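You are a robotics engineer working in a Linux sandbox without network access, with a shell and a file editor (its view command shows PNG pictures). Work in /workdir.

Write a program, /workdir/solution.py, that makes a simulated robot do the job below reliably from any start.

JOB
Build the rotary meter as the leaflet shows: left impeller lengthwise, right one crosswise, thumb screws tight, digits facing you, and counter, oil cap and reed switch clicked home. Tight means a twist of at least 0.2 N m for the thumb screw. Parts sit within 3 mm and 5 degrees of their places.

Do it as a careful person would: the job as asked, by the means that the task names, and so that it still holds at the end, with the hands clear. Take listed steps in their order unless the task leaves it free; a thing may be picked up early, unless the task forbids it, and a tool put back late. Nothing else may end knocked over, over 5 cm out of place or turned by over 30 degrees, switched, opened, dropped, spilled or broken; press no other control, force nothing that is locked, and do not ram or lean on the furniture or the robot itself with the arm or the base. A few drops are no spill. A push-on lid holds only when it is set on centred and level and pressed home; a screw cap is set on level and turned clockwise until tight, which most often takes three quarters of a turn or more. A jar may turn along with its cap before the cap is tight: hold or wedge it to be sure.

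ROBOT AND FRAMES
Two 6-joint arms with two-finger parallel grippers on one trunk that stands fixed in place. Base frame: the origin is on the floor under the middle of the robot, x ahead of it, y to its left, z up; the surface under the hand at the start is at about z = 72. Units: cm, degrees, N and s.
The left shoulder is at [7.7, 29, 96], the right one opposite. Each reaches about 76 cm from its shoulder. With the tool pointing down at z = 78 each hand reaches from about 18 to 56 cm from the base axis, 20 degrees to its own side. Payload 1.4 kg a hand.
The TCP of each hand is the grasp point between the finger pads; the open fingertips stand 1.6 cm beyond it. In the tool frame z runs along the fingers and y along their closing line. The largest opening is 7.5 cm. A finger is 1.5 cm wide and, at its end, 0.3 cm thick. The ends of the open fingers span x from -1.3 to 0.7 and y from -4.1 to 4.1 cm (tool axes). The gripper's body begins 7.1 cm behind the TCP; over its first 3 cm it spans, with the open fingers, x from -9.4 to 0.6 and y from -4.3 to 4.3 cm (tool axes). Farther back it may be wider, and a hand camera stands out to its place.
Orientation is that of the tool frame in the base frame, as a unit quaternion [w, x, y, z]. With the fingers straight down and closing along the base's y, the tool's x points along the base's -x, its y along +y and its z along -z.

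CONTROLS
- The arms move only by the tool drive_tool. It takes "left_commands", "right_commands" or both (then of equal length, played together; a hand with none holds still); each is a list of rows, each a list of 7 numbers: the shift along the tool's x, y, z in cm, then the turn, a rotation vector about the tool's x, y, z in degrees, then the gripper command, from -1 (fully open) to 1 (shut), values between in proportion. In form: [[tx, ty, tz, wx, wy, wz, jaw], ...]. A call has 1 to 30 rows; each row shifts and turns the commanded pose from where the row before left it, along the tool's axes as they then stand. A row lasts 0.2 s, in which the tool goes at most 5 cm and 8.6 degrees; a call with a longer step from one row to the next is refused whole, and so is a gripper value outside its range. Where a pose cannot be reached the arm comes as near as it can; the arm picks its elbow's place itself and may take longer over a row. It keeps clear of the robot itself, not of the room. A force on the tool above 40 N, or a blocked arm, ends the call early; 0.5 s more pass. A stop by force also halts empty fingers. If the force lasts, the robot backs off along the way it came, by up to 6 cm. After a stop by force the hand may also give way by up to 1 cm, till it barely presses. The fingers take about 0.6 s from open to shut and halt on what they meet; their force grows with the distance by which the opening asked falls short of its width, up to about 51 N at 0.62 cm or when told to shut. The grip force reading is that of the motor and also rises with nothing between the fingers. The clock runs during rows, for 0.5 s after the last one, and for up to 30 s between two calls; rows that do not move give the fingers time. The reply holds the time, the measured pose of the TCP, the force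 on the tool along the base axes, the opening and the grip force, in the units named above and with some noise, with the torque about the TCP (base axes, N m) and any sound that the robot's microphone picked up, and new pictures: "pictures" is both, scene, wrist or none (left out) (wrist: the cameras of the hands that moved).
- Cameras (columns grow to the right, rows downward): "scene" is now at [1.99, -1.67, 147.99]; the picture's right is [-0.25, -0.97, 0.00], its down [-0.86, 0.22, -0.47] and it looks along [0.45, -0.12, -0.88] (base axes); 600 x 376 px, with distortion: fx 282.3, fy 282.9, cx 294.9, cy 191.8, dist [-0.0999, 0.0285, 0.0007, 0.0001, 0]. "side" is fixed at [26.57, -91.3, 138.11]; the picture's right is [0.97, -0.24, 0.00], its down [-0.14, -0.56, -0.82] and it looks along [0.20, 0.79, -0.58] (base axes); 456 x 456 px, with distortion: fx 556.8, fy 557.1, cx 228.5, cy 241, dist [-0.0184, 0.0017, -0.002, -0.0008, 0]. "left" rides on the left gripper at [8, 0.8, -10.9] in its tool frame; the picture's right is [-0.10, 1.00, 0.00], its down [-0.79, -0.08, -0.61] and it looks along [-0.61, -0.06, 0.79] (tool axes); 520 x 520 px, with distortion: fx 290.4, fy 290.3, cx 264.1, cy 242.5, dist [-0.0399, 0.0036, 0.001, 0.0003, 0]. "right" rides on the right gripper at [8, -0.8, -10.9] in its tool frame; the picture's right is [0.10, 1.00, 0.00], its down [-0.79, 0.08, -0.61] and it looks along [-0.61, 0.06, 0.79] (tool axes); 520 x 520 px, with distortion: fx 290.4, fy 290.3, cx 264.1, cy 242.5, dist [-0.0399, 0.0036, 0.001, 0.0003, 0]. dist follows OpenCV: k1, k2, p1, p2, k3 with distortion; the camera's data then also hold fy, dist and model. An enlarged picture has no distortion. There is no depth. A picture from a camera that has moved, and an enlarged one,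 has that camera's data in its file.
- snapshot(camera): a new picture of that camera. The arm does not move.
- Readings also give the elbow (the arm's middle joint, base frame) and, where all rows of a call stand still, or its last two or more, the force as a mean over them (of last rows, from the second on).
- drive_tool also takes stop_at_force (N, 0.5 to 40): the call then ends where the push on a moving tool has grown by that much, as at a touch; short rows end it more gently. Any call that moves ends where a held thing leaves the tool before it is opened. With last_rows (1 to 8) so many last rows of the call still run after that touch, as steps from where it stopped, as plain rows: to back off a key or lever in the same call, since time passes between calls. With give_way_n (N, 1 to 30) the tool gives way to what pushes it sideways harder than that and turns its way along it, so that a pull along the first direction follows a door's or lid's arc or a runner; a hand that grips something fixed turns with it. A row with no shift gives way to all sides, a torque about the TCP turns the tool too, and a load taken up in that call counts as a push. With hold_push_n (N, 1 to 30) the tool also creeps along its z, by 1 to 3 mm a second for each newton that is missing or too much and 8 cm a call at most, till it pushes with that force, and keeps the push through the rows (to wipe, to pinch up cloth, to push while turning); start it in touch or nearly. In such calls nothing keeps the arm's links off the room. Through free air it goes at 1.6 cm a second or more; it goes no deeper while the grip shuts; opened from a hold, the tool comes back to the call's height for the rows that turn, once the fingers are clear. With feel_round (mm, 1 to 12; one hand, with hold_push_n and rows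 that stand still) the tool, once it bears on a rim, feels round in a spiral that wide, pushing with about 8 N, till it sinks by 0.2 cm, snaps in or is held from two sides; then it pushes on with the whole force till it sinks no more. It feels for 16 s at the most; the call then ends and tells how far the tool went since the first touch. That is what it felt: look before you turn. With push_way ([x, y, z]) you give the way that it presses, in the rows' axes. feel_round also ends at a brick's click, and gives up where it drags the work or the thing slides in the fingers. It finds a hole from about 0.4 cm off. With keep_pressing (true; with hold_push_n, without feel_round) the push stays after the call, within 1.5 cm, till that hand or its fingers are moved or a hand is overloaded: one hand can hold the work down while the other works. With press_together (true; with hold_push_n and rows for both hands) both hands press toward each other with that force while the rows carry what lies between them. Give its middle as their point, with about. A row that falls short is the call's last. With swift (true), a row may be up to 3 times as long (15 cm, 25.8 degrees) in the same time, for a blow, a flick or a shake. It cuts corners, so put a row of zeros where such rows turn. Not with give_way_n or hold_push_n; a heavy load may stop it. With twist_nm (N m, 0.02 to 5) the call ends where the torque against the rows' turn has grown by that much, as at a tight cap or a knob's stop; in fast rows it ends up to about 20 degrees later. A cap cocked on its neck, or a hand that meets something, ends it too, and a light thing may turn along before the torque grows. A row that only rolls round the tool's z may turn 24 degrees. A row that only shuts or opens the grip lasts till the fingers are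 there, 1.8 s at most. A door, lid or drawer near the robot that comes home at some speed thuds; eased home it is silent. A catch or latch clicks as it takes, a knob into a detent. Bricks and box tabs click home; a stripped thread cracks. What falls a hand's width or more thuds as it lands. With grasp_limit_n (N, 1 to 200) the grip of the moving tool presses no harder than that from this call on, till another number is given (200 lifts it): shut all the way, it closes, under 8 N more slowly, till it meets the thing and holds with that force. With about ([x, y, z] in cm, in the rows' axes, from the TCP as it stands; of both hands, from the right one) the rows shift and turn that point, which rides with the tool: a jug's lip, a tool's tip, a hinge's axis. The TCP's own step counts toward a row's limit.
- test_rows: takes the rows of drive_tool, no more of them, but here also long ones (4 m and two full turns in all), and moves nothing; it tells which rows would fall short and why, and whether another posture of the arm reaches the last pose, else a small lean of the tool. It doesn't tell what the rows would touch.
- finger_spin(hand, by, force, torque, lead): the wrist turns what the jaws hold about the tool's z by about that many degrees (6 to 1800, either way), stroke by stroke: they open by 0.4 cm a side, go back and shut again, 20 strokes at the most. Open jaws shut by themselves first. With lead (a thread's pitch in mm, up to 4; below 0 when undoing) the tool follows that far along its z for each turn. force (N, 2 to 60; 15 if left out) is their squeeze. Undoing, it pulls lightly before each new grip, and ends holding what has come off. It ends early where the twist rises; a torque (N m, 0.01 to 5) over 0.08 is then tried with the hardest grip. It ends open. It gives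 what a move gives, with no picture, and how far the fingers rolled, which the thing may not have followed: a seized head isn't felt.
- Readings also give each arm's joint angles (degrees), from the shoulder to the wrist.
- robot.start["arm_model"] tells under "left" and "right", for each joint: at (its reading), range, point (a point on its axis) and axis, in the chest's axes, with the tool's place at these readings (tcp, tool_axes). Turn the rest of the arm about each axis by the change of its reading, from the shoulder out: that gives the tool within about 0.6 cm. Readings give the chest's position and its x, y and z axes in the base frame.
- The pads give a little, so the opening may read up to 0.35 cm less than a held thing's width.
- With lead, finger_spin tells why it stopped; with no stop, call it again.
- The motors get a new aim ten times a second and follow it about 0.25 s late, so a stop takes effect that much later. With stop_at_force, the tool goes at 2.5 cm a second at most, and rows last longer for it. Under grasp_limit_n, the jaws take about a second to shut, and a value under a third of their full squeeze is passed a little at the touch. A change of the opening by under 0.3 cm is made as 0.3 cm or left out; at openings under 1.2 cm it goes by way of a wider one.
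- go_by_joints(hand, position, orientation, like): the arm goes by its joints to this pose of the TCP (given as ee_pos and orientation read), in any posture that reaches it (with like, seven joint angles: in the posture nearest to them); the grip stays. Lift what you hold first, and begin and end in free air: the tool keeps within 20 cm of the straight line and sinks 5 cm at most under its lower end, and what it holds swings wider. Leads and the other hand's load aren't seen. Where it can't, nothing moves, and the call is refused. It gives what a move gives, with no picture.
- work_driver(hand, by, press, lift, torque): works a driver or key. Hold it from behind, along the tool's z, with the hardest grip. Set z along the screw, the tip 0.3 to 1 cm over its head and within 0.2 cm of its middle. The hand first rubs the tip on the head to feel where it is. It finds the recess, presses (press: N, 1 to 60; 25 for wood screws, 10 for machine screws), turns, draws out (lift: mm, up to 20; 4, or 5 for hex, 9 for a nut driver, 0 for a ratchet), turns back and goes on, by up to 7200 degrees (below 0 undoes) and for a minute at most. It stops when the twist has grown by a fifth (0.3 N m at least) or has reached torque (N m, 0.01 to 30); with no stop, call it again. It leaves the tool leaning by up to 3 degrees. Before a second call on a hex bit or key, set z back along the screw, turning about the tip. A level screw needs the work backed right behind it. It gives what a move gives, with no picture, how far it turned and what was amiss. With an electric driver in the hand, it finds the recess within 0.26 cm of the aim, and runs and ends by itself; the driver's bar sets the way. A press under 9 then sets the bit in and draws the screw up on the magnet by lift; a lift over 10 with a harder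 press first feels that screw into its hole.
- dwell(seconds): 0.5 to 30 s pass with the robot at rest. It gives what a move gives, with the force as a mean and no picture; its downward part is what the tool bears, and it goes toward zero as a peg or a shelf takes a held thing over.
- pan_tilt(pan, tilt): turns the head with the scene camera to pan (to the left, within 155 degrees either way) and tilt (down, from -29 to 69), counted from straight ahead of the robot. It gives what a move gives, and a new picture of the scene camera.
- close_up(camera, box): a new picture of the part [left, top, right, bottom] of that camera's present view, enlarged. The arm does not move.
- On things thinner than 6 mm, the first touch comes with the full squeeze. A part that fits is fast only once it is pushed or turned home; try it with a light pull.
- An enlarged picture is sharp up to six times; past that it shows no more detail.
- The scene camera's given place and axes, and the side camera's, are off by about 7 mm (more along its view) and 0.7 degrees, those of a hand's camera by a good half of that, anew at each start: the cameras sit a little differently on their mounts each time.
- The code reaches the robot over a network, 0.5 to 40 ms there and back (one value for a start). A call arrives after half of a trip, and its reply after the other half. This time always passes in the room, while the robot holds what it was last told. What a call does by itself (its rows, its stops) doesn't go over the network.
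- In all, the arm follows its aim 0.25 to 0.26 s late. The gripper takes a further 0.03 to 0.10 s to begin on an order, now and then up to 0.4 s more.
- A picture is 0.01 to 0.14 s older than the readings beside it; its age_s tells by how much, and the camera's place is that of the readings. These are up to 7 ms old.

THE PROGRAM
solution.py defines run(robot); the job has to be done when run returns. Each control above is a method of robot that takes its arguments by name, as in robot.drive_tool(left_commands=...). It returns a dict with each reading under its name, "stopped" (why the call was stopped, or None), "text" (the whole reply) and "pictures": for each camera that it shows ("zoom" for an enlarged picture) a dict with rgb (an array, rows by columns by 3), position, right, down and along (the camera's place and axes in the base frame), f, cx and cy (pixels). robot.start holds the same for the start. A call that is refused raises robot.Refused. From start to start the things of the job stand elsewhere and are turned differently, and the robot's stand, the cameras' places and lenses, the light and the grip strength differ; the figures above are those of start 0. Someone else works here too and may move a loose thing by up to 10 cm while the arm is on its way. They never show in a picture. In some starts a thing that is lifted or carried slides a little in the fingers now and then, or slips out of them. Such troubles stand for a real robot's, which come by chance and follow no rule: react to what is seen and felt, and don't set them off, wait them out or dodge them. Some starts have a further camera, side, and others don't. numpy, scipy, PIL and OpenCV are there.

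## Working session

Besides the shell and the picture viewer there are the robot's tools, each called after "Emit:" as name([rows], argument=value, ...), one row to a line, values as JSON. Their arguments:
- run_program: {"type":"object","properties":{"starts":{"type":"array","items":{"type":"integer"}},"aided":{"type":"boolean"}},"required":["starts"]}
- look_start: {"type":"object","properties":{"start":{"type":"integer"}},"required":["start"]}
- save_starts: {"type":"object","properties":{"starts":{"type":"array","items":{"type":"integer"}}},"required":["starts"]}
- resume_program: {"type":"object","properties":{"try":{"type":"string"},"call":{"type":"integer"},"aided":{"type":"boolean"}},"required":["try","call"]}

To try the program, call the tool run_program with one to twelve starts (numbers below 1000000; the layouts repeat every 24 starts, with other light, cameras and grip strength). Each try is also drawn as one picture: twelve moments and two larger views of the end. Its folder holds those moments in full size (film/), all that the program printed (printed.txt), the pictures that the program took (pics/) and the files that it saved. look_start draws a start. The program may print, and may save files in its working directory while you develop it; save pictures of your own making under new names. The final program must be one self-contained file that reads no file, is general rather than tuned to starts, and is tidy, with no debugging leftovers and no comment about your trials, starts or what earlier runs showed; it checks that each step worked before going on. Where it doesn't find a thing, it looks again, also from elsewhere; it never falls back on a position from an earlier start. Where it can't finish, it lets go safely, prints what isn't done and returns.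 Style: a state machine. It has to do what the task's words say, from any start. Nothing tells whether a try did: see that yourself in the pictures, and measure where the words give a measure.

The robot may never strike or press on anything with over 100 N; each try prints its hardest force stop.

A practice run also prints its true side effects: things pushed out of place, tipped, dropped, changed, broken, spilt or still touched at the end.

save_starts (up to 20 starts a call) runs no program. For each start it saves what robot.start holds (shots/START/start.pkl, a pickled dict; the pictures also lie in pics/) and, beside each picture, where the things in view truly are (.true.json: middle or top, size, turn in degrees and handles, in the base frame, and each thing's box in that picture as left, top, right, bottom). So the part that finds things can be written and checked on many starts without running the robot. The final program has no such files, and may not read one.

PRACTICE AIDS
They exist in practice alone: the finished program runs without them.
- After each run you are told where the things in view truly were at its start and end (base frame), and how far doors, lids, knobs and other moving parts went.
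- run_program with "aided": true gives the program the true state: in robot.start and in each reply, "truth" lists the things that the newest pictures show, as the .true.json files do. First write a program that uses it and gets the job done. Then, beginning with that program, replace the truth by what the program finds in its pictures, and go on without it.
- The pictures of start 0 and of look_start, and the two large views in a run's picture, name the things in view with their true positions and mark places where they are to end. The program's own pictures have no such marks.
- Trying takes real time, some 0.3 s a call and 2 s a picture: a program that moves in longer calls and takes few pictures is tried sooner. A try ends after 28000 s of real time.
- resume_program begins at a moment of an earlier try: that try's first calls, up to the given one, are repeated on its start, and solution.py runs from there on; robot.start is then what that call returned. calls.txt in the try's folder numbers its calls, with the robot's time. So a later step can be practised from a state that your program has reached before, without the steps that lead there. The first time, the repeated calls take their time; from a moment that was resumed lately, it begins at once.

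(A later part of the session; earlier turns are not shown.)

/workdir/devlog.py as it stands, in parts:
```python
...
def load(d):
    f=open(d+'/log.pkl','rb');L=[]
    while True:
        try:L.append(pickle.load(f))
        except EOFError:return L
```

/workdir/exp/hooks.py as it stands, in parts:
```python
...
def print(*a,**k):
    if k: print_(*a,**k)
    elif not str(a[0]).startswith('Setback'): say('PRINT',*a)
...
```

```bash
cd /workdir && cat src/d_parts.py; cat exp/e9.py
```

```text
# ---------------------------------------------------------------------------
# The meter and the hand. A part's frame lies in the middle of its foot: x right, y back, z up.
# ---------------------------------------------------------------------------

TABLE = 72.0
DECK_FRONT, DECK_TOP = 15.7, 85.2       # the slab on which the robot's arms stand
FRONT, BOARD = turn("x", np.pi / 2), shift(z=0.4) @ turn("x", 67 * DEG)
BODY_TOP, PLATE_TOP, COVER_TOP, RACK_TOP = 5.9, 7.3, 11.3, 1.6
CASE = oblong(12.8, 5.9, 0.45)
SHAFTS = ((-1.6, 0.0), (1.6, 0.0))
DOWEL_HOLES = ((-4.6, 1.8), (4.6, 1.8))
SCREW_HOLES = ((-5.3, -0.4), (5.3, -0.4))
BOSS, NIPPLE, REED_HOLE = (-1.6, 0.0), (2.5, 1.3), (0.0, 0.6)
RACKED_IMPELLERS, RACKED_SCREWS = ((-25.5, 9, 0.8), (-16.5, 9, 0.8)), ((-25.5, 1.5, 0.4), (-16.5, 1.5, 0.4))
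RACKED_DOWELS, RACKED_REED = ((-26.5, -5, 0.4), (-21, -5, 0.4)), ((-15.5, -5, 0.4),)
TEETH = 32
LOWER_RIM, UPPER_RIM, NO_RIM = (True, False), (False, True), (False, False)


class Rest:
    """A way of lying: the axis is tilted about a point of it, so far along it and so high up."""

    def __init__(self, tilt=0.0, along=0.0, height=0.0, slack=(0.5, 0.5)):
        self.tilted = turn("x", tilt * DEG) @ shift(z=-along)
        self.frame, self.slack = shift(z=height) @ self.tilted, slack
        self.lying = tilt % 180 != 0

    def covariance(self, across, degrees):
        change = adjoint(inverse(self.tilted))
        return change @ doubt((across, across, 0.12 if self.lying else 0.05), (*self.slack, degrees)) @ change.T


STANDING, IN_HOLE = Rest(), Rest(slack=(2.5, 2.5))


@dataclass
class Grip:
    """Where the fingers may close: on the origin of a frame and along its y, at some turns about the part's axis."""

    width: float
    frame: np.ndarray
    yaws: tuple = ()        # any, if none are given
    cost: float = 0.0
    pitches: tuple = ()     # the least and the most, where the part's skin does not tell them


def grips(width, *heights, yaws=(), cost=0.0):
    return tuple(Grip(width, shift(z=height), yaws, cost + 0.25 * rank) for rank, height in enumerate(heights))


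@dataclass(eq=False)
class Kind:
    name: str
    shape: Shape
    grips: tuple = ()
    folds: int = 0          # how often it looks alike in one turn about its axis; 0 for a round part
    spins: tuple = (0,)     # turns about its axis to try when matching it, for details that repeat
    rests: tuple = (STANDING,)
    holes: tuple = ()       # the places that the rack has for it
    tints: tuple = ()       # pairs of a colour and the points of its skin that have it
    weight: float = 0.2     # newtons


def drilled(shape, z, *patterns):
    for radius, places in patterns:
        for place in places:
            shape.mark(arc(radius, *place), z)
    return shape


def body_shape():
    shape = Shape(0.25).prism(CASE, 0.1, BODY_TOP).prism(oblong(16.7, 10.93), 0, 0.1, rims=UPPER_RIM)
    meet = np.arccos(1.6 / 2.41) / DEG
    chamber = arc(2.41, 1.6, 0, meet - 180, 180 - meet, 60)[:-1]
    shape.mark(np.vstack([chamber, -chamber]), BODY_TOP)
    drilled(shape, BODY_TOP, (0.31, SCREW_HOLES), (0.39, DOWEL_HOLES))
    drilled(shape, 0.15, (0.58, itertools.product((-7.78, 7.78), (-4.8, 4.8))))
    for x in (-4.18, 4.18):
        shape.mark(oblong(2.9, 2.3, x=x, y=3.24), 2.95, FRONT)
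    port = arc(2.0, 0, 3.13)
    return shape.prism(port, -5.17, 5.17, FRONT, rims=NO_RIM).mark(arc(1.49, 0, 3.13), 5.17, FRONT)


def impeller_shape():
    roll = np.exp(1j * np.linspace(0, np.pi / 2, 20, endpoint=False))
    lobe, waist = 5 * roll - roll ** 5, 1j * (3 * roll + roll ** -3)[::2]
    cycloid = np.r_[lobe, waist, -lobe, -waist] * 0.386 * np.exp(-1j * np.pi / 4)
    outline = np.c_[cycloid.real, cycloid.imag]
    shape = Shape(0.12).wall(outline - 0.025 * unit(outline), 0.8, 4.87).block(oblong(2.4, 1.5), 0.8, 4.87)
    shape.block(arc(1.1, -1.2), 0.8, 4.87).block(arc(1.1, 1.2), 0.8, 4.87)
    return shape.prism(arc(0.395), 4.87, 9.32).mark(arc(0.25), 9.47).prism(arc(0.395), 0, 0.8, rims=NO_RIM)


def dowel_shape():
    return Shape(0.1).prism(arc(0.4), 0.15, 3.45).block(arc(0.25), 0, 3.6).mark(arc(0.25), 3.6)


def ring_shape(chamfer, height, *radii):
    shape = Shape(0.1).block(arc(1.1 - chamfer), 0, chamfer).prism(arc(1.1), chamfer, height)
    return drilled(shape, height, *((radius, [(0, 0)]) for radius in radii))


def gear_shape():
    angles = (np.arange(TEETH)[:, None] + [-0.38, -0.14, 0.14, 0.38]).ravel() * 2 * np.pi / TEETH
    teeth = np.tile([1.476, 1.663, 1.663, 1.476], TEETH)[:, None] * np.c_[np.cos(angles), np.sin(angles)]
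    return Shape(0.08).block(arc(1.55), 0, 0.8).mark(teeth, 0.8).prism(arc(0.8), 0.8, 1.4).mark(arc(0.455), 1.4)


def plate_shape():
    return drilled(Shape().prism(CASE, 0, 1.4), 1.4, (1.14, SHAFTS), (0.36, SCREW_HOLES), (0.43, DOWEL_HOLES))


def cover_shape():
    shape = Shape().prism(CASE, 0.02, 4).prism(arc(0.86, *BOSS), 4, 4.81).prism(arc(0.545, *NIPPLE), 4, 4.79)
    return drilled(shape, 4, (0.37, SCREW_HOLES))


def screw_shape():
    shape = Shape(0.04).wall(arc(0.3), 0.2, 0.2, rims=LOWER_RIM)
    shape.spacing = 0.1
    shape.block(arc(0.15), 0, 0.2).prism(arc(0.3), 0.2, 6.36, rims=NO_RIM).prism(arc(0.61), 6.36, 7.03, rims=LOWER_RIM)
    return shape.prism(arc(1.26), 7.03, 8.1, rims=LOWER_RIM).block(arc(1.1), 8.1, 8.3).mark(arc(1.102), 8.31)


def counter_shape():
    shape = Shape(0.15).prism(oblong(4.6, 4.0, 0.29), 0, 3.6).mark(arc(0.433, *REED_HOLE), 3.6)
    return shape.mark(oblong(4.02, 2.02, y=2.08), 2.02, FRONT).mark(oblong(3.69, 1.15, y=2.3), 2.02, FRONT)


def cap_shape():
    shape = Shape(0.1).block(arc(0.9), 0, 1.65).wall(arc(0.9), 0, 0.25, rims=LOWER_RIM)
    return shape.wall(arc(0.94), 0.35, 1.5, rims=NO_RIM).wall(arc(0.9), 1.6, 1.65, rims=UPPER_RIM).mark(arc(0.78), 1.77)


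def reed_shape():
    shape = Shape(0.1).prism(arc(0.742), 1.3, 3.28).mark(arc(0.644), 3.38).prism(arc(0.4), 3.38, 3.88)
    return shape.mark(arc(0.3), 3.98).prism(arc(0.405), 0.09, 1.3, rims=LOWER_RIM).block(arc(0.3), 0, 0.09)


def rack_shape():
    shape = Shape(0.3).prism(oblong(16, 18.9, 0.45, -21, 2.25), 0, RACK_TOP)
    holes = ((0.44, RACKED_IMPELLERS), (0.36, RACKED_SCREWS), (0.47, RACKED_DOWELS + RACKED_REED))
    return drilled(shape, RACK_TOP, *((radius, np.array(places)[:, :2]) for radius, places in holes))


def leaflet_shape():
    sheet = oblong(42, 40, x=-12.1, y=20)
    corners = apply(BOARD, at_height(sheet, 0))
    return Shape(0.5).block(sheet, -0.4, 0, BOARD).solid(np.vstack([corners, corners * (1, 1, 0)]))


def figure_shape():
    """The dark view from above in the lower right corner of the leaflet, by which the leaflet is found."""
    shape = Shape(0.3).block(oblong(10.4, 7.2, y=4.85), -0.4, 0, BOARD).mark(oblong(10.4, 7.2, y=4.85), 0, BOARD)
    return shape.mark(oblong(8.1, 3.9, 0.3, y=4.85), 0, BOARD).mark(oblong(17.6, 0.02), 0, BOARD)


def neighbours_shape():
    """The tray to the left of the mat, and the other station with its glass tube to the right."""
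    shape = Shape(0.5).block(oblong(18.4, 43, 0.5, -45.3, 2.6), 0, 3).block(oblong(11, 18, 0.5, 41, 2), 0, 1.6)
    return shape.block(oblong(30, 25, 1, 52, -1.5), 0, 5).block(arc(1.5, 38.2, 8.5), 0, 14)


def rings(radius, *heights, at=(0, 0)):
    return np.vstack([at_height(arc(radius, *at, count=12), z) for z in heights])


# A colour: weights for the logarithms of red, green and blue, and the least that their sum comes to.
RED, GREEN, BLUE = ((1, -1, 0), 0.16), ((-0.5, 1, -0.5), 0.08), ((-1, 0, 1), 0.14)
YELLOW, DARK, NOT_BLACK = ((0.5, 0.5, -1), 0.06), ((-0.33, -0.33, -0.33), 0.15), ((0.33, 0.33, 0.33), -0.6)
NOT_YELLOW = ((-0.5, -0.5, 1), -0.16)
ACROSS, LENGTHWISE, LEVEL = (0, 180), (90, 270), (2, 0.5)
BY_THE_BORES = (Grip(1.1, shift(z=1.6), LENGTHWISE, 6, (9, 41)),)
BY_A_LOBE = tuple(Grip(4.07, shift(x, 0, 2.83) @ turn("x", -np.pi / 2) @ turn("z", facing), ACROSS, 2)
                  for x in (-1.7, 1.7) for facing in (0, np.pi))

BODY = Kind("meter body", body_shape(), folds=1, tints=((YELLOW, at_height(oblong(11, 4.6), BODY_TOP)),))
RACK = Kind("rack", rack_shape(), folds=1)
LEAFLET = Kind("leaflet", leaflet_shape(), folds=1)
FIGURE = Kind("figure", figure_shape(), folds=1, tints=((DARK, apply(BOARD, at_height(oblong(9, 5, 0.3, y=4.85), 0))),))
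NEIGHBOURS = Kind("neighbours", neighbours_shape())
IMPELLER = Kind("impeller", impeller_shape(), grips(0.78, 7.0, 7.6, 8.2) + grips(4.6, 3.6, 2.0, yaws=LENGTHWISE)
                + BY_A_LOBE, folds=2, rests=(STANDING, *(Rest(tilt, 0.8, 1.08, (5, 3)) for tilt in (90, 73, 57))),
                holes=RACKED_IMPELLERS, weight=1.1,
                tints=((DARK, np.vstack([rings(1.1, 2, 4, at=(x, 0)) for x in (-1.2, 1.2)])),))
DOWEL = Kind("dowel pin", dowel_shape(), grips(0.8, 2.4, 2.7), rests=(STANDING, Rest(90, 1.8, 0.4, LEVEL)),
             holes=RACKED_DOWELS)
PLATE = Kind("head plate", plate_shape(), grips(5.9, 0.8, 1.0, 1.15, yaws=ACROSS) + BY_THE_BORES, folds=1, weight=2.8,
             tints=((DARK, np.vstack([rings(0.2, 1.4, at=hole) for hole in DOWEL_HOLES])),
                    (NOT_YELLOW, at_height(oblong(7, 4.6), 1.4))))
BEARING = Kind("ball bearing", ring_shape(0.09, 1.1, 0.896, 0.603, 0.528), grips(2.2, 1.1, 1.2, 0.95),
               tints=((RED, rings(0.75, 1.1)),))
GEAR = Kind("timing gear", gear_shape(), grips(3.1, 0.85, 1.0, 1.1),
            spins=tuple(np.arange(-1, 2) * 2 * np.pi / TEETH / 3))
MAGNET = Kind("magnet coupling", ring_shape(0.02, 1.2, 0.95, 0.622, 0.452), grips(2.2, 0.95, 1.1, 1.25),
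              tints=((RED, np.vstack([rings(1.02, 1.2), rings(1.1, 0.3, 0.6, 0.9)])),))
COVER = Kind("gear cover", cover_shape(), grips(5.9, 2.0, 3.0, yaws=ACROSS), folds=1, weight=5.0,
             tints=((YELLOW, at_height(oblong(8, 5), 4)),))
SCREW = Kind("thumb screw", screw_shape(), grips(2.4, 7.65) + grips(0.57, 4.8, cost=3),
             rests=(STANDING, *(Rest(tilt, 7.65, 1.25, (4, 0.5)) for tilt in (82, 96, 102))),
             holes=RACKED_SCREWS,
             tints=((DARK, np.vstack([rings(1.2, 7.4, 7.9), rings(0.6, 8.3)])), (NOT_BLACK, rings(0.26, 2, 3.5, 5))))
COUNTER = Kind("counter", counter_shape(), grips(4.0, 2.0, 2.8, yaws=ACROSS) + grips(4.6, 2.0, 2.8, yaws=LENGTHWISE), folds=1,
               tints=((DARK, rings(0.2, 3.6, at=REED_HOLE)),), weight=0.7)
CAP = Kind("oil cap", cap_shape(), grips(1.8, 1.0, 1.3),
           rests=(STANDING, Rest(90, 0.9, 0.9, LEVEL)), tints=((BLUE, rings(0.9, 0.6, 1.2)),))
REED = Kind("reed switch", reed_shape(), grips(1.46, 2.4, 2.8), rests=(STANDING, Rest(90, 2.3, 0.75, LEVEL)),
            holes=RACKED_REED, tints=((GREEN, rings(0.74, 1.8, 2.3, 2.8)),))


@dataclass(eq=False)
class Place:
    """Where a part is to go, in the frame of the meter's body."""

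    name: str
    kind: Kind
    frame: np.ndarray
    gates: tuple = ()       # where it threads in or on: how high above its place, and at which level of the part
    drop: float = 0.0       # it is let go so far above its place, where the fingers can't follow it
    leeway: float = 0.25    # and may be let go so much higher still
    push: float = 3.0       # newtons
    clicks: bool = False
    thread: float = 0.0     # so far it is screwed down to here, from where an earlier step has set it
    play: bool = False      # nothing holds it exactly in its place
    host: "Place" = None    # the place of the piece that takes it, if that is not the body

    @property
    def entry(self):
        return self.gates[0][0] if self.gates else 0.0

    @property
    def clear(self):
        """So far above its place the part's foot is level with the first gate."""
        return sum(self.gates[0]) if self.gates else 0.0


def both(kind, spots, z, prefix="", **how):
    return [Place(f"{prefix}{side} {kind.name}", kind, shift(*spot, z), **how)
            for side, spot in zip(("left", "right"), spots)]


COVER_PLACE = Place("gear cover", COVER, shift(z=PLATE_TOP), ((3.1, 0), (1.0, 0)), push=6, play=True)
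COUNTER_PLACE = Place("counter", COUNTER, shift(*BOSS, COVER_TOP), ((0.8, 0),), clicks=True, play=True,
                      host=COVER_PLACE)
LEAFLET_STEPS = (
    Place("left impeller", IMPELLER, shift(*SHAFTS[0], 0.9), ((4.2, 0.8), (0.8, 0))),
    Place("right impeller", IMPELLER, shift(*SHAFTS[1], 0.9) @ turn("z", np.pi / 2), ((4.2, 0.8), (0.8, 0))),
    *both(DOWEL, DOWEL_HOLES, 4.7, gates=((1.2, 0),), push=8),
    Place("head plate", PLATE, shift(z=BODY_TOP), ((4.5, 0), (2.4, 0)), push=6),
    *both(BEARING, SHAFTS, 6.6, gates=((3.8, 0),), drop=0.35, leeway=0.3),
    *both(GEAR, SHAFTS, 7.7, gates=((2.7, 0),), push=6),
    Place("magnet coupling", MAGNET, shift(*SHAFTS[0], 9.1), ((1.3, 0),), push=6),
    COVER_PLACE,
    *both(SCREW, SCREW_HOLES, 5.6, gates=((5.7, 0),), drop=0.4, leeway=2.0, push=2, host=COVER_PLACE),
    *both(SCREW, SCREW_HOLES, 5.0, "tight ", thread=0.6, host=COVER_PLACE),
    COUNTER_PLACE,
    Place("oil cap", CAP, shift(*NIPPLE, COVER_TOP), ((0.9, 0),), clicks=True, host=COVER_PLACE),
    Place("reed switch", REED, shift(*BOSS) @ shift(*REED_HOLE, 13.7), ((1.2, 0),), clicks=True, host=COUNTER_PLACE),
)

WIDEST, UNLIMITED_GRIP = 7.5, 200
PINCH = np.array([0.0, 0.0, 1.0])       # the point between the pads, in the tool's frame, that takes a part
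FINGER = np.array([                     # cross-sections of a finger: z, back edge, inner face, outer face
    (1.6, -0.51, 0.0, 0.285), (-1.06, -2.82, 0.06, 0.77), (-2.8, -4.42, 0.2, 1.47),
    (-4.3, -6.5, 0.2, 2.1), (-5.0, -9.4, 0.2, 2.3), (-7.1, -9.4, 0.2, 2.3)])
FINGER_FRONT = 0.645


@functools.cache
def fingers_shape(width):
    shape = Shape(0.12)
    for side in (-1, 1):
        sections = [np.array([(x, side * (width / 2 + y), z) for x, y in
                              ((FINGER_FRONT, inner), (FINGER_FRONT, outer), (back, outer), (back, inner))])
                    for z, back, inner, outer in FINGER]
        shape.loft(sections[:3]).solid(np.vstack(sections[2:]))
    return shape


class Hand:
    """The room that a hand takes up, in the tool's frame. Its camera sits a little to one side."""

    def __init__(self, width, mirror=0):
        self.width = width
        self.camera = shift(8.75, -0.87 * mirror, -11.85) @ turn("y", -37.6 * DEG)
        fingers = [(x, side * (width / 2 + outer), z) for z, back, _, outer in FINGER
                   for x in (FINGER_FRONT, back) for side in (-1, 1)]
        self.tips = np.array(fingers[:4])
        self.corners = np.vstack([fingers[4:], *itertools.product((-9.4, 0.6), (-4.3, 4.3), (-7.0,)),
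                                  apply(self.camera, list(itertools.product((-1.25, 1.25), repeat=3)))])

    def distances(self, points):
        """About how far points lie from the fingers, and from the rest of the hand."""
        x, y, z = np.moveaxis(points, -1, 0)
        depth, back, _, outer = FINGER[::-1].T
        aside = abs(y) - self.width / 2
        fingers = np.maximum.reduce([x - FINGER_FRONT, 0.75 * (np.interp(z, depth, back) - x), z - depth[-1],
                                     depth[0] - z, -aside, aside - np.interp(z, depth, outer)])
        rails = np.maximum.reduce([abs(x + 4.4) - 5.0, abs(y) - 4.3, abs(z + 8.0) - 1.2])
        motor = np.maximum(np.hypot(x + 4.4, y) - 2.9, z + 8.0)
        bracket = np.maximum.reduce([abs(x - 3) - 5, abs(y) - 1.2, abs(z + 11.85) - 0.6])
        camera = abs(apply(inverse(self.camera), points)).max(-1) - 1.25
        return fingers, np.minimum.reduce([rails, motor, bracket, camera])


def run(robot):
    rng=np.random.default_rng(int(robot.start['left_ee_pos'][0]*100));A={h:SArm(robot,h) for h in('left','right')}
    for h,a in A.items(): a.goq(np.array([-70*a.k.mirror,-18,110,70,0,0])*DEG)
    out=[];t0=time.time()
    for h in('right','left'):
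        a=A[h];k=a.k;a.goq(np.array([0,10,90,70,0,0])*DEG);t0=time.time();n=0
        while time.time()-t0<110 and n<400:
            p=np.array([rng.uniform(17,34),k.mirror*rng.uniform(-50,25),73]);d=p-k.base
            T=pose(p)@turn('z',np.arctan2(d[1],d[0]))@turn('y',-rng.uniform(-30,45)*DEG)@turn('x',rng.normal()*15*DEG)@turn('z',rng.uniform(-110,110)*DEG)@DOWN
            Ts=np.array([shift(z=z)@T for z in np.linspace(21,0,22)]);Q=k.joints(Ts)
            if k.margin(Q).min()<0: continue
            P=[a.T,*k.tool(np.linspace(a.q,Q[0],9)[1:-1]),*Ts]
            rows=[[*map(float,s[:3]),*map(float,s[3:]/DEG),-1] for s in (step_of(inverse(x)@y) for x,y in zip(P,P[1:]))]
            try: r=robot.test_rows(**{h+'_commands':rows})
            except robot.Refused as e: print(e);break
            out.append((h,np.array(P[1:]),r['text']));n+=1
        a.goq(np.array([-70*a.k.mirror,-18,110,70,0,0])*DEG)
    pickle.dump((robot.start['arm_model'],out),open('probe.pkl','wb'));print(len(out))
```

```bash
cd /workdir && cat src/i_scene.py src/j_transfer.py
```

```text
# ---------------------------------------------------------------------------
# The scene: finding things, keeping track of them, and moving among them
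# ---------------------------------------------------------------------------

BENCH = Patch((-1, 2, 0), (38, 25))
LARGEST_FIRST = (COVER, PLATE, COUNTER, IMPELLER, GEAR, BEARING, MAGNET, CAP, REED, SCREW, DOWEL)


class Scene:
    """Everything on the table is kept in the frame of the meter's body."""

    LEAST_MATCH, MOST_SURPRISE, SURE_SCORE = 0.4, 7.0, 4.0

    def __init__(self, robot):
        self.belief = Belief()
        self.arms = [Arm(robot, side, self.belief) for side in ("left", "right")]
        self.head = Head(robot, self.belief)
        self.meter, self.rack, self.neighbours, self.leaflet = (
            Thing(self.belief, kind) for kind in (BODY, RACK, NEIGHBOURS, LEAFLET))
        self.parts = [Thing(self.belief, place.kind) for place in LEAFLET_STEPS if not place.thread]
        self.calibrated = []
        self.mistaken = []      # kinds and frames that a closer look did not bear out
        self.shunned = []       # tool poses at which something has failed

    def things(self, *left_out):
        every = (self.meter, self.rack, self.neighbours, self.leaflet, *self.parts)
        return [thing for thing in every if thing.found and thing not in left_out]

    def missing(self, kind):
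        return [part for part in self.parts if part.kind is kind and not part.found]

    def landmarks(self):
        """The large pieces of the meter that show from above: body and plate, and later cover and counter."""
        pieces = [self.meter, *(part for part in self.parts if part.built and part.kind.folds == 1)]
        return pieces[2:] or pieces

    def pose_of(self, place):
        """A place goes along with the piece that has its hole or pin."""
        for part in self.parts:
            if place.host and part.built is place.host:
                return part.pose @ inverse(place.host.frame) @ place.frame
        return self.meter.pose @ place.frame

    def clutter(self, *left_out):
        things = self.things(*left_out, *(arm.held for arm in self.arms))
        skins = [apply(thing.pose, thing.shape.skin) for thing in things]
        return Clutter(np.vstack([np.zeros((0, 3)), *skins]), self.shunned)

    # Looking at what is known

    def _screens(self, camera, *left_out):
        view = inverse(camera.pose)
        return [(thing.shape, view @ thing.pose) for thing in self.things() + [arm.fingers for arm in self.arms]
                if thing not in left_out]

    def _fit(self, camera, picture, thing, prior):
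        expected = inverse(camera.pose) @ thing.pose
        screens = screens_before(thing.shape, expected, self._screens(camera, thing))
        return Fit(picture, thing.shape, expected, prior, screens, thing.kind.spins)

    def match(self, camera, picture, thing, slack=None):
        """Learns from how a thing shows in a picture; slack is by how much it may have moved unnoticed."""
        rows = thing.jacobian_from(camera)
        sight = thing.shape.middle - apply(inverse(thing.pose), camera.pose[:3, 3])
        prior = rows @ self.belief.covariance @ rows.T + doubt(0.012, 0.15)
        prior[:3, :3] += np.outer(sight, sight) * (0.003 + 0.01 / thing.shape.radius) ** 2
        fit = self._fit(camera, picture, thing, prior)
        if slack is not None:
            wide = self._fit(camera, picture, thing, prior + slack)
            if wide.match > self.LEAST_MATCH and wide.merit > fit.merit + 0.06:
                thing.loosen(slack)
                fit, prior = wide, prior + slack
        if fit.match < self.LEAST_MATCH or fit.surprise > self.MOST_SURPRISE:
            return False
        self.belief.learn(rows, prior, step_of(inverse(fit.expected) @ fit.frame), fit.information)
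        return True

    def look_at(self, arm, thing, margin=0.6, slack=None):
        return self.match(arm.camera, arm.camera.picture_of(thing.corners, margin), thing, slack)

    def look_at_meter(self, camera, margin=0.6):
        """Tells whether the meter shows where it should."""
        landmarks = self.landmarks()
        picture = camera.picture_of(np.vstack([thing.corners for thing in landmarks]), margin)
        return any([self.match(camera, picture, thing) for thing in landmarks])

    # Finding what is not

    def forget(self, part):
        part.found = False
        self.mistaken.append((part.kind, part.frame))

    def find_meter(self):
        for aside in (None, 0, -35, 35):
            if aside is not None:
                self.head.turn_to(np.array([50, aside, TABLE]))
            if self._spot_meter():
                return True
        return False

    def _spot_meter(self):
        camera = self.head.camera
        picture = Picture(camera.enlarged(camera.size / 2, 1.8))
        table = Patch((48, 0, TABLE), (28, 60), yaws=range(-170, 0, 10))
        for find in Search(picture, inverse(camera.pose), BODY).finds(table)[:3]:
            self.meter.put(find.frame, doubt((1, 1, 0.1), (0.05, 0.05, 2)))
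            self.head.turn_to(self.meter.middle)
            if self.look_at_meter(camera, 3):
                for fixture in (self.rack, self.neighbours):
                    fixture.put(np.eye(4), doubt(0.02, 0.02), self.meter)
                self.meter.found = self.rack.found = self.neighbours.found = True
                break
        return self.meter.found

    def survey(self):
        """Looks for all loose things anew, with the head's camera."""
        for arm in self.arms:
            self.park(arm)
        for part in self.parts:
            part.found = bool(part.built)
        camera = self.head.camera
        picture = camera.mosaic_of(apply(self.meter.pose, BENCH.corners), 5)
        self.match(camera, picture, self.meter)
        behind = Patch((12, 20, 0), (18, 12), yaws=range(-20, 21, 10))
        for find in Search(picture, inverse(camera.pose) @ self.meter.pose, FIGURE).finds(behind)[:1]:
            self.leaflet.put(find.frame, doubt(0.3, 1), self.meter)
            self.leaflet.found = True
        self._search(camera, picture, LARGEST_FIRST, BENCH)

    def seek(self, kind):
        """Looks for the missing parts of a kind: where they were, from the head, and then all over by hand."""
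        for part in self.missing(kind):
            self.search_by_hand(kind, apply(part.frame, kind.shape.middle))
        if self.missing(kind):
            self.survey()
        for spot in itertools.product((0, -23, 23), (11, -11)):
            if self.missing(kind):
                self.search_by_hand(kind, spot)
        return not self.missing(kind)

    def look_again(self, part):
        """Finds a part anew from near by; where that fails, it is taken to lie as it was seen."""
        part.found = part.doubtful = False
        try:
            self.search_by_hand(part.kind, apply(part.frame, part.shape.middle), 3)
        finally:
            part.found = True

    def search_by_hand(self, kind, spot, reach=13):
        """Looks for a kind of part round a spot, with the camera of the nearest hand that gets there."""
        patch = Patch((*spot[:2], 0), (reach, reach))
        target = apply(self.meter.pose, patch.middle)
        for arm in sorted(self.arms, key=lambda arm: length(arm.linkage.base - target)):
            arm.open_to(WIDEST)
            if self._face(arm, target):
                picture = arm.camera.mosaic_of(apply(self.meter.pose, patch.corners), 1.85)
                for thing in self.landmarks():
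                    self.match(arm.camera, picture, thing)
                self._search(arm.camera, picture, [kind], patch)
                return

    def _search(self, camera, picture, kinds, area):
        """Takes the sure finds at once, and the weaker ones where nothing else has claimed the room."""
        view = inverse(camera.pose) @ self.meter.pose
        weaker = []
        for kind in kinds:
            holes = [[Patch(hole, (0.7, 0.7), (IN_HOLE,))] for hole in kind.holes]
            levels = [Patch(level.middle, level.reach, kind.rests) for level in (area, *self._ledges())]
            for patches in itertools.takewhile(lambda _: self.missing(kind), [*holes, levels]):
                search = Search(picture, view, kind, self._screens(camera))
                allowed = functools.partial(self._has_room, kind, area=area)
                for find in best_first(find for patch in patches if area.holds(patch.middle, patch.reach)
                                       for find in search.finds(patch, allowed)):
                    if find.score > self.SURE_SCORE or find.rest is IN_HOLE:
                        self._take_in(camera, kind, find)
                    else:
                        weaker.append((kind, find))
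        for kind, find in sorted(weaker, key=lambda pair: -pair[1].score):
            self._take_in(camera, kind, find)

    def _ledges(self):
        """The top of the rack, and that of the meter as far as it is built."""
        top = {BODY: BODY_TOP, PLATE: PLATE_TOP}.get(self.landmarks()[-1].kind, COVER_TOP)
        return Patch((*RACK.shape.middle[:2], RACK_TOP), (8, 9.5)), Patch((0, 0, top), (6.5, 3))

    def _has_room(self, kind, find, area=BENCH):
        middle = apply(find.frame, kind.shape.middle)
        if not area.holds(middle, 1):
            return False
        if any(kind is other and length(apply(frame, kind.shape.middle) - middle) < 0.7 and find.score < self.SURE_SCORE
               for other, frame in self.mistaken):
            return False
        core = apply(self.meter.pose @ find.frame, kind.shape.core)
        return not any(thing.shape.contains(apply(inverse(thing.pose), core)).mean() > 0.04
                       for thing in self.things(self.rack if find.rest is IN_HOLE else None)
                       if length(thing.middle - core.mean(0)) < thing.shape.radius + 2 * kind.shape.radius)

    def _take_in(self, camera, kind, find):
        if self.missing(kind) and self._has_room(kind, find):
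            part = min(self.missing(kind), key=lambda part: length((part.frame - find.frame)[:3, 3]))
            part.put(find.frame, find.rest.covariance(0.4, 4), self.meter)
            part.found, part.doubtful = True, find.rest.lying and camera is self.head.camera

    # Moving among them

    def travel(self, arm, joints, **options):
        arm.follow(self.clutter().route(arm, joints), **options)

    def park(self, arm):
        if abs(arm.joints - arm.parking).max() > 8 * DEG:
            self.travel(arm, arm.parking, rest=0)

    def make_way_for(self, arm):
        for other in self.arms:
            if other is not arm:
                self.park(other)

    def calibrate(self, arm):
        """Learns, from two views of the meter, how an arm and its camera differ from their readings."""
        if arm not in self.calibrated:
            arm.open_to(4)
            views = (self._face(arm, self.meter.middle, yaw * DEG) and self._take_bearings(arm)
                     for yaw in (-40, 40, 0, 20, -20))
            if len(list(itertools.islice(filter(None, views), 2))) < 2:
                raise Mishap(f"the {arm.side} hand's camera does not see the meter")
            self.calibrated.append(arm)

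    def _take_bearings(self, arm):
        tips = apply(arm.pose, arm.fingers.shape.edges[:, 0])
        self.match(arm.camera, arm.camera.picture_of(tips, 0.5), arm.fingers)
        return self.look_at_meter(arm.camera, 3)

    def _face(self, arm, target, yaw=0.0):
        """Brings a hand to where its camera sees a point past the fingertips, if it can."""
        away = target - arm.linkage.base
        facing = pose(target) @ turn("z", np.arctan2(away[1], away[0]))
        tools = np.array([facing @ turn("y", -pitch * DEG) @ turn("z", yaw) @ DOWN @ shift(z=-distance)
                          for distance in (15, 19, 24, 30) for pitch in range(15, 50, 5)])
        good = (arm.margin(tools) > 5 * DEG) & (np.minimum(*self.clutter().clearances(tools, Hand(WIDEST))) > 5)
        if good.any():
            self.make_way_for(arm)
            self.travel(arm, arm.linkage.joints(tools[good][0]))
        return good.any()


# ---------------------------------------------------------------------------
# One hand at work on one part
# ---------------------------------------------------------------------------

class Handling:
    """Gets the fingers round a part and off it again, and sees whether it sits at its place."""

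    def __init__(self, scene, plan):
        self.scene, self.plan = scene, plan
        self.arm, self.part, self.place = plan.arm, plan.part, plan.place
        self.opening = WIDEST

    @property
    def holding(self):
        return abs(self.arm.width - self.plan.width) < 0.45 and self.arm.width > 0.15

    @property
    def seat(self):
        return self.scene.pose_of(self.place) @ self.plan.spin

    def _tool_at_part(self):
        return off_the_table(self.part.pose @ self.plan.grasp, Hand(self.opening))

    def _descent(self, goal, point):
        exact = self.part.kind.folds or abs(self.plan.grasp[2, 2]) < 0.8
        return Descent(self.arm, goal, point, roll=bool(exact))

    def _overhang(self, tool):
        """By how much the part rises over the fingertips."""
        return self.part.corners[:, 2].max() - apply(tool, Hand(self.opening).tips)[:, 2].min()

    def _look_at_part(self, margin=0.8, slack=0.25):
        turned = self.part.pose[:3, :3]
        return self.scene.look_at(self.arm, self.part, margin, doubt((slack, slack, 0.05), (1, 1, 13 * slack), turned))

    def _insist_on_part(self):
        if not self._look_at_part():
            raise Mishap(f"the {self.part.kind.name} is no longer where it was")

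    def _look_at_place(self):
        if self.place in LEAFLET_STEPS and not self.scene.look_at_meter(self.arm.camera):
            raise Mishap("the hand's camera does not see the meter")
        if self.place.name == "rack":
            self.scene.look_at(self.arm, self.scene.rack)

    def approach(self):
        """Hovers over the part. Tells whether it shows there."""
        arm, part = self.arm, self.part
        self.scene.make_way_for(arm)
        arm.anchor()
        self.opening = self.scene.clutter(part).opening(part.pose @ self.plan.grasp, self.plan.width)
        arm.open_to(self.plan.width + 2 * AMPLE_ROOM)
        descent = self._descent(self._tool_at_part, PINCH)
        self.scene.travel(arm, descent.ideal(self._overhang(self._tool_at_part()) + 2.2))
        return self._look_at_part(1.8, 0.6)

    def surround(self):
        """Lowers the open fingers to both sides of the part; with little room, they line up over its top first."""
        descent, top = self._descent(self._tool_at_part, PINCH), self._overhang(self._tool_at_part())
        room, via = (self.opening - self.plan.width) / 2, []
        self.arm.open_to(self.opening)
        descent.square(top + 1.7, 0, 1.5)
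        if room < 0.9 * AMPLE_ROOM:
            descent.line_up(top, 0.7, self._insist_on_part, 0.07 + 0.25 * room)
            via = [descent.dipped(top - 0.2)]
        descent.line_up(0, min(0.5, 0.1 + room), self._insist_on_part, 0.1, *(via or [descent.plumb(top + 0.3)]))
        for _ in range(3):
            if descent.height > 0.13:
                self.arm.ease(descent.dipped(0))
        if descent.height > 0.35:
            raise Mishap(f"the fingers do not get down to the {self.part.kind.name}")

    def rise(self, height, point=PINCH, pace=0.9):
        start = self.arm.pose
        self.arm.ease(self._descent(lambda: start, point).plumb(height), pace=pace)

    def withdraw(self):
        self.rise(max(self._overhang(self.arm.pose), 0) + 1.2)

    def gap_to_seat(self):
        """Looks for the part at its place, and at the gates over it. Gives its shift and turn from there."""
        scene, part = self.scene, self.part
        self._look_at_place()
        for height in (0, *(height for height, _ in self.place.gates[::-1])):
            frame = shift(z=height) @ inverse(scene.meter.pose) @ self.seat
            part.put(frame, doubt((0.06, 0.06, 0.15), (1.5, 1.5, 3)), scene.meter)
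            if scene.look_at(self.arm, part, 1.2, doubt((0.15, 0.15, 0.6), (3, 3, 6))):
                return gap_between(self.seat, part.pose)
        return None

    def is_seated(self, gap):
        turned = abs(gap[5]) if self.part.kind.folds else 0
        high = 0.25 if self.place.drop or self.place.thread else 0.38
        return length(gap[:2]) < 0.27 and gap[2] < high and length(gap[3:5]) < 4.5 * DEG and turned < 4 * DEG


def likeliest_spot(sight, misses):
    """Where to try next for a gate that was not at some spots. Pictures tell least along the line of sight."""
    def catches(spot):
        return np.exp(-(length(spots - spot) / 0.14) ** 4)

    spots = np.mgrid[-0.5:0.5:21j, -0.5:0.5:21j].reshape(2, -1).T
    spread = 0.1 ** 2 * np.eye(2) + 0.2 ** 2 * np.outer(sight, sight)
    odds = (1 + (spots @ np.linalg.inv(spread) * spots).sum(1)) ** -2.0
    for miss in misses:
        odds *= 1 - 0.9 * catches(miss)
    return spots[(catches(spots[:, None]) @ odds).argmax()]


class Transfer(Handling):
    """Takes a part and sets it at a place."""

    TRIES_AT_A_GATE = 8

    def __init__(self, scene, plan):
        super().__init__(scene, plan)
        self.hop = (0, 0)
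        self.origin = None      # the tool's pose where it took the part
        self.lifts = 0

    def _tool_at_place(self):
        return shift(*self.hop) @ self.seat @ inverse(self.part.frame)

    def _setting(self, level=0.0):
        return self._descent(self._tool_at_place, apply(self.part.frame, level * UP))

    def _slip(self, size):
        """By how much the part may shift and turn about the point where it is pinched."""
        change = adjoint(inverse(self.part.frame) @ pose(PINCH))
        return size ** 2 * change @ doubt((0.06, 0.06, 0.06), (1.5, 2, 2)) @ change.T

    def _look_at_held(self):
        looks = (self.scene.look_at(self.arm, self.part, 0.25 * size, self._slip(size)) for size in (3, 8))
        if not self.holding or not any(looks):
            raise Mishap(f"the {self.part.kind.name} is not in the fingers as it was")

    def _look_at_both(self):
        self._look_at_held()
        self._look_at_place()

    def grip(self):
        arm, part = self.arm, self.part
        arm.work_fingers(0)
        if not self.holding:
            raise Mishap(f"the fingers missed the {part.kind.name}")
        part.hand_to(arm)
        part.built, arm.held, self.origin = None, part, arm.pose
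        part.frame[1, 3] -= apply(part.frame @ self.plan.grasp, PINCH)[1]
        part.loosen(self._slip(1))

    def lift(self):
        self.lifts += 1
        self.rise(2.5, self.part.frame[:3, 3], 0.6)
        self._look_at_held()

    def carry(self):
        place = self.place
        self.hop = (0, 0)
        self.scene.travel(self.arm, self._setting().ideal(place.clear + 2, place.entry / 2))
        self.part.loosen(self._slip(0.3))
        self._look_at_both()

    def insert(self):
        place = self.place
        self._setting().square(place.clear + 1.6, 0.6 * place.entry, 1.0)
        for height, level in place.gates:
            self._thread(height, level)
        self.hop = (0, 0)
        if not place.clicks:
            self._sink()
        if place.play:
            self._centre()

    def _sink(self):
        place, arm, descent = self.place, self.arm, self._setting()
        for _ in range(3):
            if descent.height > place.drop + 0.15:
                arm.ease(descent.plumb(place.drop or -0.2), pace=0.45, free=False)
            if place.push and descent.height > place.drop + min(place.leeway, 0.6):
                arm.press(place.push, descent.point, 2)
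            if descent.height < place.drop + place.leeway:
                return
        raise Mishap(f"the {place.kind.name} sticks {descent.height:.1f} cm above its place")

    def _centre(self):
        """Eases a piece up again, till it has been set down in the middle of its play."""
        descent = self._setting()
        tolerance = 0.3 if self.place.clicks else 0.09
        for count in range(3):
            self._look_at_both()
            gap, level = gap_between(self.seat, self.part.pose), descent.height
            if max(length(gap[:2]) / tolerance, abs(gap[5]) / (1.2 * DEG)) < 1.2 + 0.4 * count:
                return
            descent.line_up(level + 0.05, 0.3, self._look_at_both, tolerance)
            self.arm.ease(descent.dipped(level - 0.2), pace=0.45, free=False)

    def _thread(self, height, level):
        """Gets a level of the part through the gate at a height. Past the first gate it can't be swung aside."""
        place, arm = self.place, self.arm
        descent, misses = self._setting(level), []
        while len(misses) < self.TRIES_AT_A_GATE:
            self.hop = likeliest_spot(unit(apply(self.part.pose, level * UP) - arm.camera.pose[:3, 3])[:2], misses)
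            if height == place.entry:
                descent.line_up(height, 0.7, self._look_at_both, 0.07)
            else:
                arm.ease(descent.plumb(height + 0.5), pace=0.6)
                self._look_at_both()
                descent.trim(descent.height, 0.08, 3)
            arm.heard_click = False
            first = descent.dipped(height - 0.4) if height == place.entry else descent.plumb(height)
            arm.ease(first, descent.plumb(height - 0.85), free=False)
            if descent.height > height - 0.3:
                arm.press(min(place.push, 3), descent.point, 0 if place.kind is SCREW else 2)
            if descent.height < height - 0.3:
                return
            misses.append(apply(self.part.pose - self.seat, level * UP)[:2])
            arm.ease(descent.plumb(height + 1.0))
        raise Mishap(f"the {place.kind.name} does not go in")

    def press_home(self):
        place, arm, descent = self.place, self.arm, self._setting()
        if place.clicks:
            for force in itertools.takewhile(lambda _: not arm.heard_click, (10, 15, 22, 30)):
                arm.press(force, descent.point)
        elif place.push and not place.drop and descent.height > 0.08:
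            arm.press(place.push, descent.point)
        arm.relax()
        if place.clicks and not arm.heard_click:
            raise Mishap(f"the {place.kind.name} does not click home")

    def disown(self):
        self.part.hand_to(self.scene.meter)
        self.arm.held = None

    def release(self):
        self.opening = max(self.scene.clutter().opening(self.arm.pose, self.plan.width), 1.5)
        self.disown()
        self.arm.work_fingers(self.opening)
        self.withdraw()

    def put_back(self):
        descent = self._descent(lambda: self.origin, PINCH)
        self.scene.travel(self.arm, descent.ideal(3))
        self.arm.ease(descent.plumb(0), pace=0.45, free=False)
        self.release()

    def tamp(self):
        """Presses a ring down its shaft, with a fingertip on each side of the shaft."""
        part, arm = self.part, self.arm
        tips = Hand(0).tips.mean(0)
        tool = pose(2 * part.shape.middle, self.plan.grasp[:3, :3]) @ pose(-tips)
        descent = self._descent(lambda: part.pose @ tool, tips)
        descent.line_up(0.3, 0.5, self._insist_on_part, 0.1)
        arm.work_fingers(1.3)
        arm.ease(descent.plumb(-0.4), pace=0.45, free=False)
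        arm.press(7, tips, 1)
        arm.work_fingers(self.opening)
        self.withdraw()


class Tightening(Handling):
    """Turns a thumb screw down, stroke by stroke. The grip is limited, so that the fingers slip before it strips."""

    PITCH, GRIP, TIGHT = 0.1, 38, 0.3       # cm, N, N m

    def __init__(self, scene, plan, sweep):
        super().__init__(scene, plan)
        self.sweep = sweep

    def _stroke(self, height, end, **options):
        """Turns the hand about the screw, up to a clockwise angle from where the strokes begin."""
        arm = self.arm
        start = -yaw_of(inverse(self.seat) @ arm.pose @ inverse(self.plan.grasp))
        tools = shift(z=height) @ self.seat @ turn("z", -np.linspace(start, end, 20)[1:]) @ self.plan.grasp
        path = timed(arm.linkage, np.vstack([arm.joints, arm.linkage.joints(tools)]), 17)
        arm.follow([arm.joints] * 2 + list(path), rest=1, free=False, **options)

    def _turn(self, height):
        """One stroke clockwise. Gives the twist that is read at its end."""
        self.arm.open_to(0)
        try:
            self._stroke(height, self.sweep, grasp_limit_n=self.GRIP, twist_nm=self.TIGHT)
        except Stopped:
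            if not re.search("twist|torque", self.arm.reply["stopped"] or ""):
                raise
            return np.inf
        if not self.holding:
            raise Mishap("the fingers have slipped off the thumb screw")
        return self.arm.reading("wrist_torque")[2]

    def turn_down(self):
        """Tells whether the twist has risen in two strokes running, or in three where that comes early."""
        sinks = self.PITCH * self.sweep / (2 * np.pi)
        height = np.clip(gap_between(self.seat, self.part.pose)[2], 0, self.place.thread)
        easy, hard = [0.1], 0
        for _ in range(int((height + 0.5) / sinks)):
            twist = self._turn(height)
            hard = hard + 1 if twist > np.median(easy) + 0.8 * self.TIGHT else 0
            if hard == 2 + (height > 0.15):
                return True
            if hard:
                self.arm.work_fingers(self.plan.width + 1.6)
            else:
                easy.append(twist)
                height = max(height - sinks, 0)
                self.arm.open_to(self.plan.width + 1.6)
            self._stroke(height, 0)
        return False

    def release(self):
        self.arm.work_fingers(self.opening, grasp_limit_n=UNLIMITED_GRIP)
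        self.withdraw()
```

```bash
cd /workdir && cat src/k_job.py; cat > pr.py <<'E'
from lib import *
import pickle
am,out=pickle.load(open('runs/024_start30/probe.pkl','rb'))
print(am['right'])
import collections
c=collections.Counter(re.sub(r'[-\d.]+(, [-\d.]+)*','N',t) for h,P,t in out)
for k,v in c.most_common(8): print(v,k[:400])
E
./py pr.py
```

```text
# ---------------------------------------------------------------------------
# The job, as a state machine
# ---------------------------------------------------------------------------

State = enum.Enum("State", "FIND_METER SURVEY CALIBRATE CHOOSE SEARCH APPROACH GRASP LIFT CARRY INSERT PRESS "
                           "TIGHTEN RELEASE CHECK TAMP RECOVER PUT_BACK GIVE_UP FINISH DONE")


class Job:
    """Each state is a method of the same name, which returns the next state."""

    MOST_SETBACKS = 8       # for each step of the leaflet

    def __init__(self, robot):
        self.robot, self.scene = robot, Scene(robot)
        self.steps = list(LEAFLET_STEPS)
        self.setbacks = 0
        self.work = None

    def run(self, state=State.FIND_METER):
        after_mishap = {State.GIVE_UP: State.FINISH, State.FINISH: State.DONE}
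        while state is not State.DONE:
            try:
                state = getattr(self, state.name.lower())()
            except (Mishap, self.robot.Refused) as mishap:
                state = after_mishap.get(state) or self._set_back(mishap, State.RECOVER)
        if self.steps:
            print("Not done:", ", ".join(place.name for place in self.steps))

    def _set_back(self, reason, state, weight=1.0):
        print(f"Setback: {reason}")
        self.setbacks += weight
        return state if self.setbacks < self.MOST_SETBACKS else State.GIVE_UP

    def find_meter(self):
        for arm in self.scene.arms:
            self.scene.park(arm)
        return State.SURVEY if self.scene.find_meter() else State.GIVE_UP

    def survey(self):
        self.scene.survey()
        return State.CALIBRATE

    def calibrate(self):
        for arm in self.scene.arms:
            self.scene.calibrate(arm)
        return State.CHOOSE

    def choose(self):
        scene, place, meter = self.scene, self.steps[0], self.scene.meter.pose
        parts = [part for part in scene.things() if part.kind is place.kind and (place.thread or not part.built)]
        parts = [part for part in parts if length((part.frame - place.frame)[:2, 3]) < 1] or parts
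        self.work = None
        if not parts:
            return State.SEARCH
        if place.thread:
            work = Tightening(scene, *plan_strokes(scene.arms, scene.clutter(parts[0]), meter, parts[0], place))
        else:
            for part in parts:
                if part.doubtful:
                    scene.look_again(part)
            work = Transfer(scene, cheapest([Planner(scene.arms, scene.clutter(part), meter, part).plan(place)
                                             for part in parts]))
        if not np.isfinite(work.plan.cost):
            return self._set_back(f"no hand gets at the {place.kind.name}", State.SURVEY, 4)
        self.work = work
        return State.APPROACH

    def search(self):
        kind = self.steps[0].kind
        self.work = None
        if self.scene.seek(kind):
            return State.CHOOSE
        return self._set_back(f"a {kind.name} is not to be seen", State.CHOOSE, 4)

    def approach(self):
        part = self.work.part
        before = part.pose
        if not self.work.approach():
            if part.built:
                raise Mishap(f"the {part.kind.name} does not show")
            self.scene.forget(part)
            return self._set_back(f"the {part.kind.name} is not where it was seen", State.SEARCH)
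        gap = gap_between(before, part.pose)
        if length(gap[:3]) > 0.8 or length(gap[3:6 if part.kind.folds else 5]) > 8 * DEG:
            return self._set_back(f"the {part.kind.name} lies a little differently", State.CHOOSE, 0.3)
        return State.GRASP

    def grasp(self):
        self.work.surround()
        if self.work.place.thread:
            return State.TIGHTEN
        self.work.grip()
        return State.LIFT

    def lift(self):
        self.work.lift()
        return State.CARRY

    def carry(self):
        self.work.carry()
        return State.INSERT

    def insert(self):
        self.work.insert()
        return State.PRESS

    def press(self):
        self.work.press_home()
        return State.RELEASE

    def tighten(self):
        if not self.work.turn_down():
            raise Mishap("the thumb screw does not get tight")
        return State.RELEASE

    def release(self):
        self.work.release()
        return State.CHECK

    def check(self):
        work, place, part = self.work, self.work.place, self.work.part
        gap = work.gap_to_seat()
        if gap is None:
            part.found = bool(part.built)
            return self._set_back(f"the {part.kind.name} is not where it was let go", State.SEARCH)
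        if place is not self.steps[0]:
            return self._set_back(f"the {part.kind.name} has to be taken anew", State.CHOOSE, 0.5)
        if not work.is_seated(gap):
            tamps = part.kind is BEARING and length(gap[:2]) < 0.3 and gap[2] < 1.3 and self.setbacks % 3 < 2
            return self._set_back(f"the {place.name} does not sit right", State.TAMP if tamps else State.CHOOSE)
        part.built = place
        self.steps.pop(0)
        self.setbacks = 0
        self.scene.shunned.clear()
        return State.CHOOSE if self.steps else State.FINISH

    def tamp(self):
        self.work.tamp()
        return State.CHECK

    def recover(self):
        scene, work = self.scene, self.work
        if not work:
            return State.CALIBRATE if scene.meter.found else State.FIND_METER
        scene.shunned.append(work.arm.pose)
        if not work.arm.held:
            work.arm.work_fingers(work.opening, grasp_limit_n=UNLIMITED_GRIP)
            work.withdraw()
            return State.CHOOSE
        if work.holding:
            return State.LIFT if work.lifts < 2 else State.PUT_BACK
        work.disown()
        if length((work.part.pose - work.seat)[:2, 3]) > 1.5:
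            return State.SURVEY
        work.arm.work_fingers(work.opening)
        work.withdraw()
        return State.CHECK

    def put_back(self):
        self.work.put_back()
        return State.CHOOSE

    def give_up(self):
        if self.work and self.work.arm.held:
            self.work.rise(2.5)
            self.work.put_back()
        elif self.work:
            self.work.arm.work_fingers(self.work.opening)
        return State.FINISH

    def finish(self):
        for arm in self.scene.arms:
            self.scene.park(arm)
        return State.DONE


def run(robot):
    Job(robot).run()
{'at': [10.53, 15.18, 0.0, 93.16, 70.96, 88.87, 10.02], 'range': [[-148.0, 173.0], [-88.0, 118.0], [0.0, 0.0], [2.0, 175.0], [-88.0, 88.0], [2.0, 178.0], [-118.0, 118.0]], 'point': [[6.0, -30.0, -4.09], [7.97, -29.63, 0.0], [7.97, -29.63, 0.0], [14.76, -28.37, 25.48], [39.48, -23.77, 23.47], [43.45, -23.04, 16.12], [39.6, -23.68, 12.54]], 'axis': [[0.0, 0.0, 1.0], [-0.1828, 0.9832, 0.0], [0.0, 0.0, 0.0], [-0.1828, 0.9832, 0.0], [-0.1828, 0.9832, 0.0], [-0.9831, -0.1828, -0.0124], [0.0086, 0.0217, -0.9997]], 'slides': [False, False, False, False, False, False, False], 'tcp': [35.32, -23.44, -0.59], 'tool_axes': [[-0.9999, -0.009, -0.0088], [-0.0092, 0.9997, 0.0216], [0.0086, 0.0217, -0.9997]]}
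409 every row is in reach
101 left hand would fall short: row N (row N: the arm would meet the robot's body; short by N cm and N degrees; no clear posture reaches the last pose from here; it does with the tool turned by [N] degrees about the base axes)
98 right hand would fall short: row N (row N: the arm would meet the robot's body; short by N cm and N degrees; no clear posture reaches the last pose from here; it does with the tool turned by [N] degrees about the base axes)
61 right hand would fall short: row N (row N: the arm would meet the robot's body; short by N cm and N degrees; no clear posture reaches the last pose from here)
54 left hand would fall short: row N (row N: the arm would meet the robot's body; short by N cm and N degrees; no clear posture reaches the last pose from here)
18 left hand would fall short: row N (row N: the arm would meet the robot's body; short by N cm and N degrees; another posture of the arm reaches the last pose)
8 right hand would fall short: row N (row N: the arm would meet the robot's body; short by N cm and N degrees; another posture of the arm reaches the last pose)
1 right hand would fall short: row N (row N: the arm would meet the other arm; short by N cm and N degrees; no clear posture reaches the last pose from here)
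```

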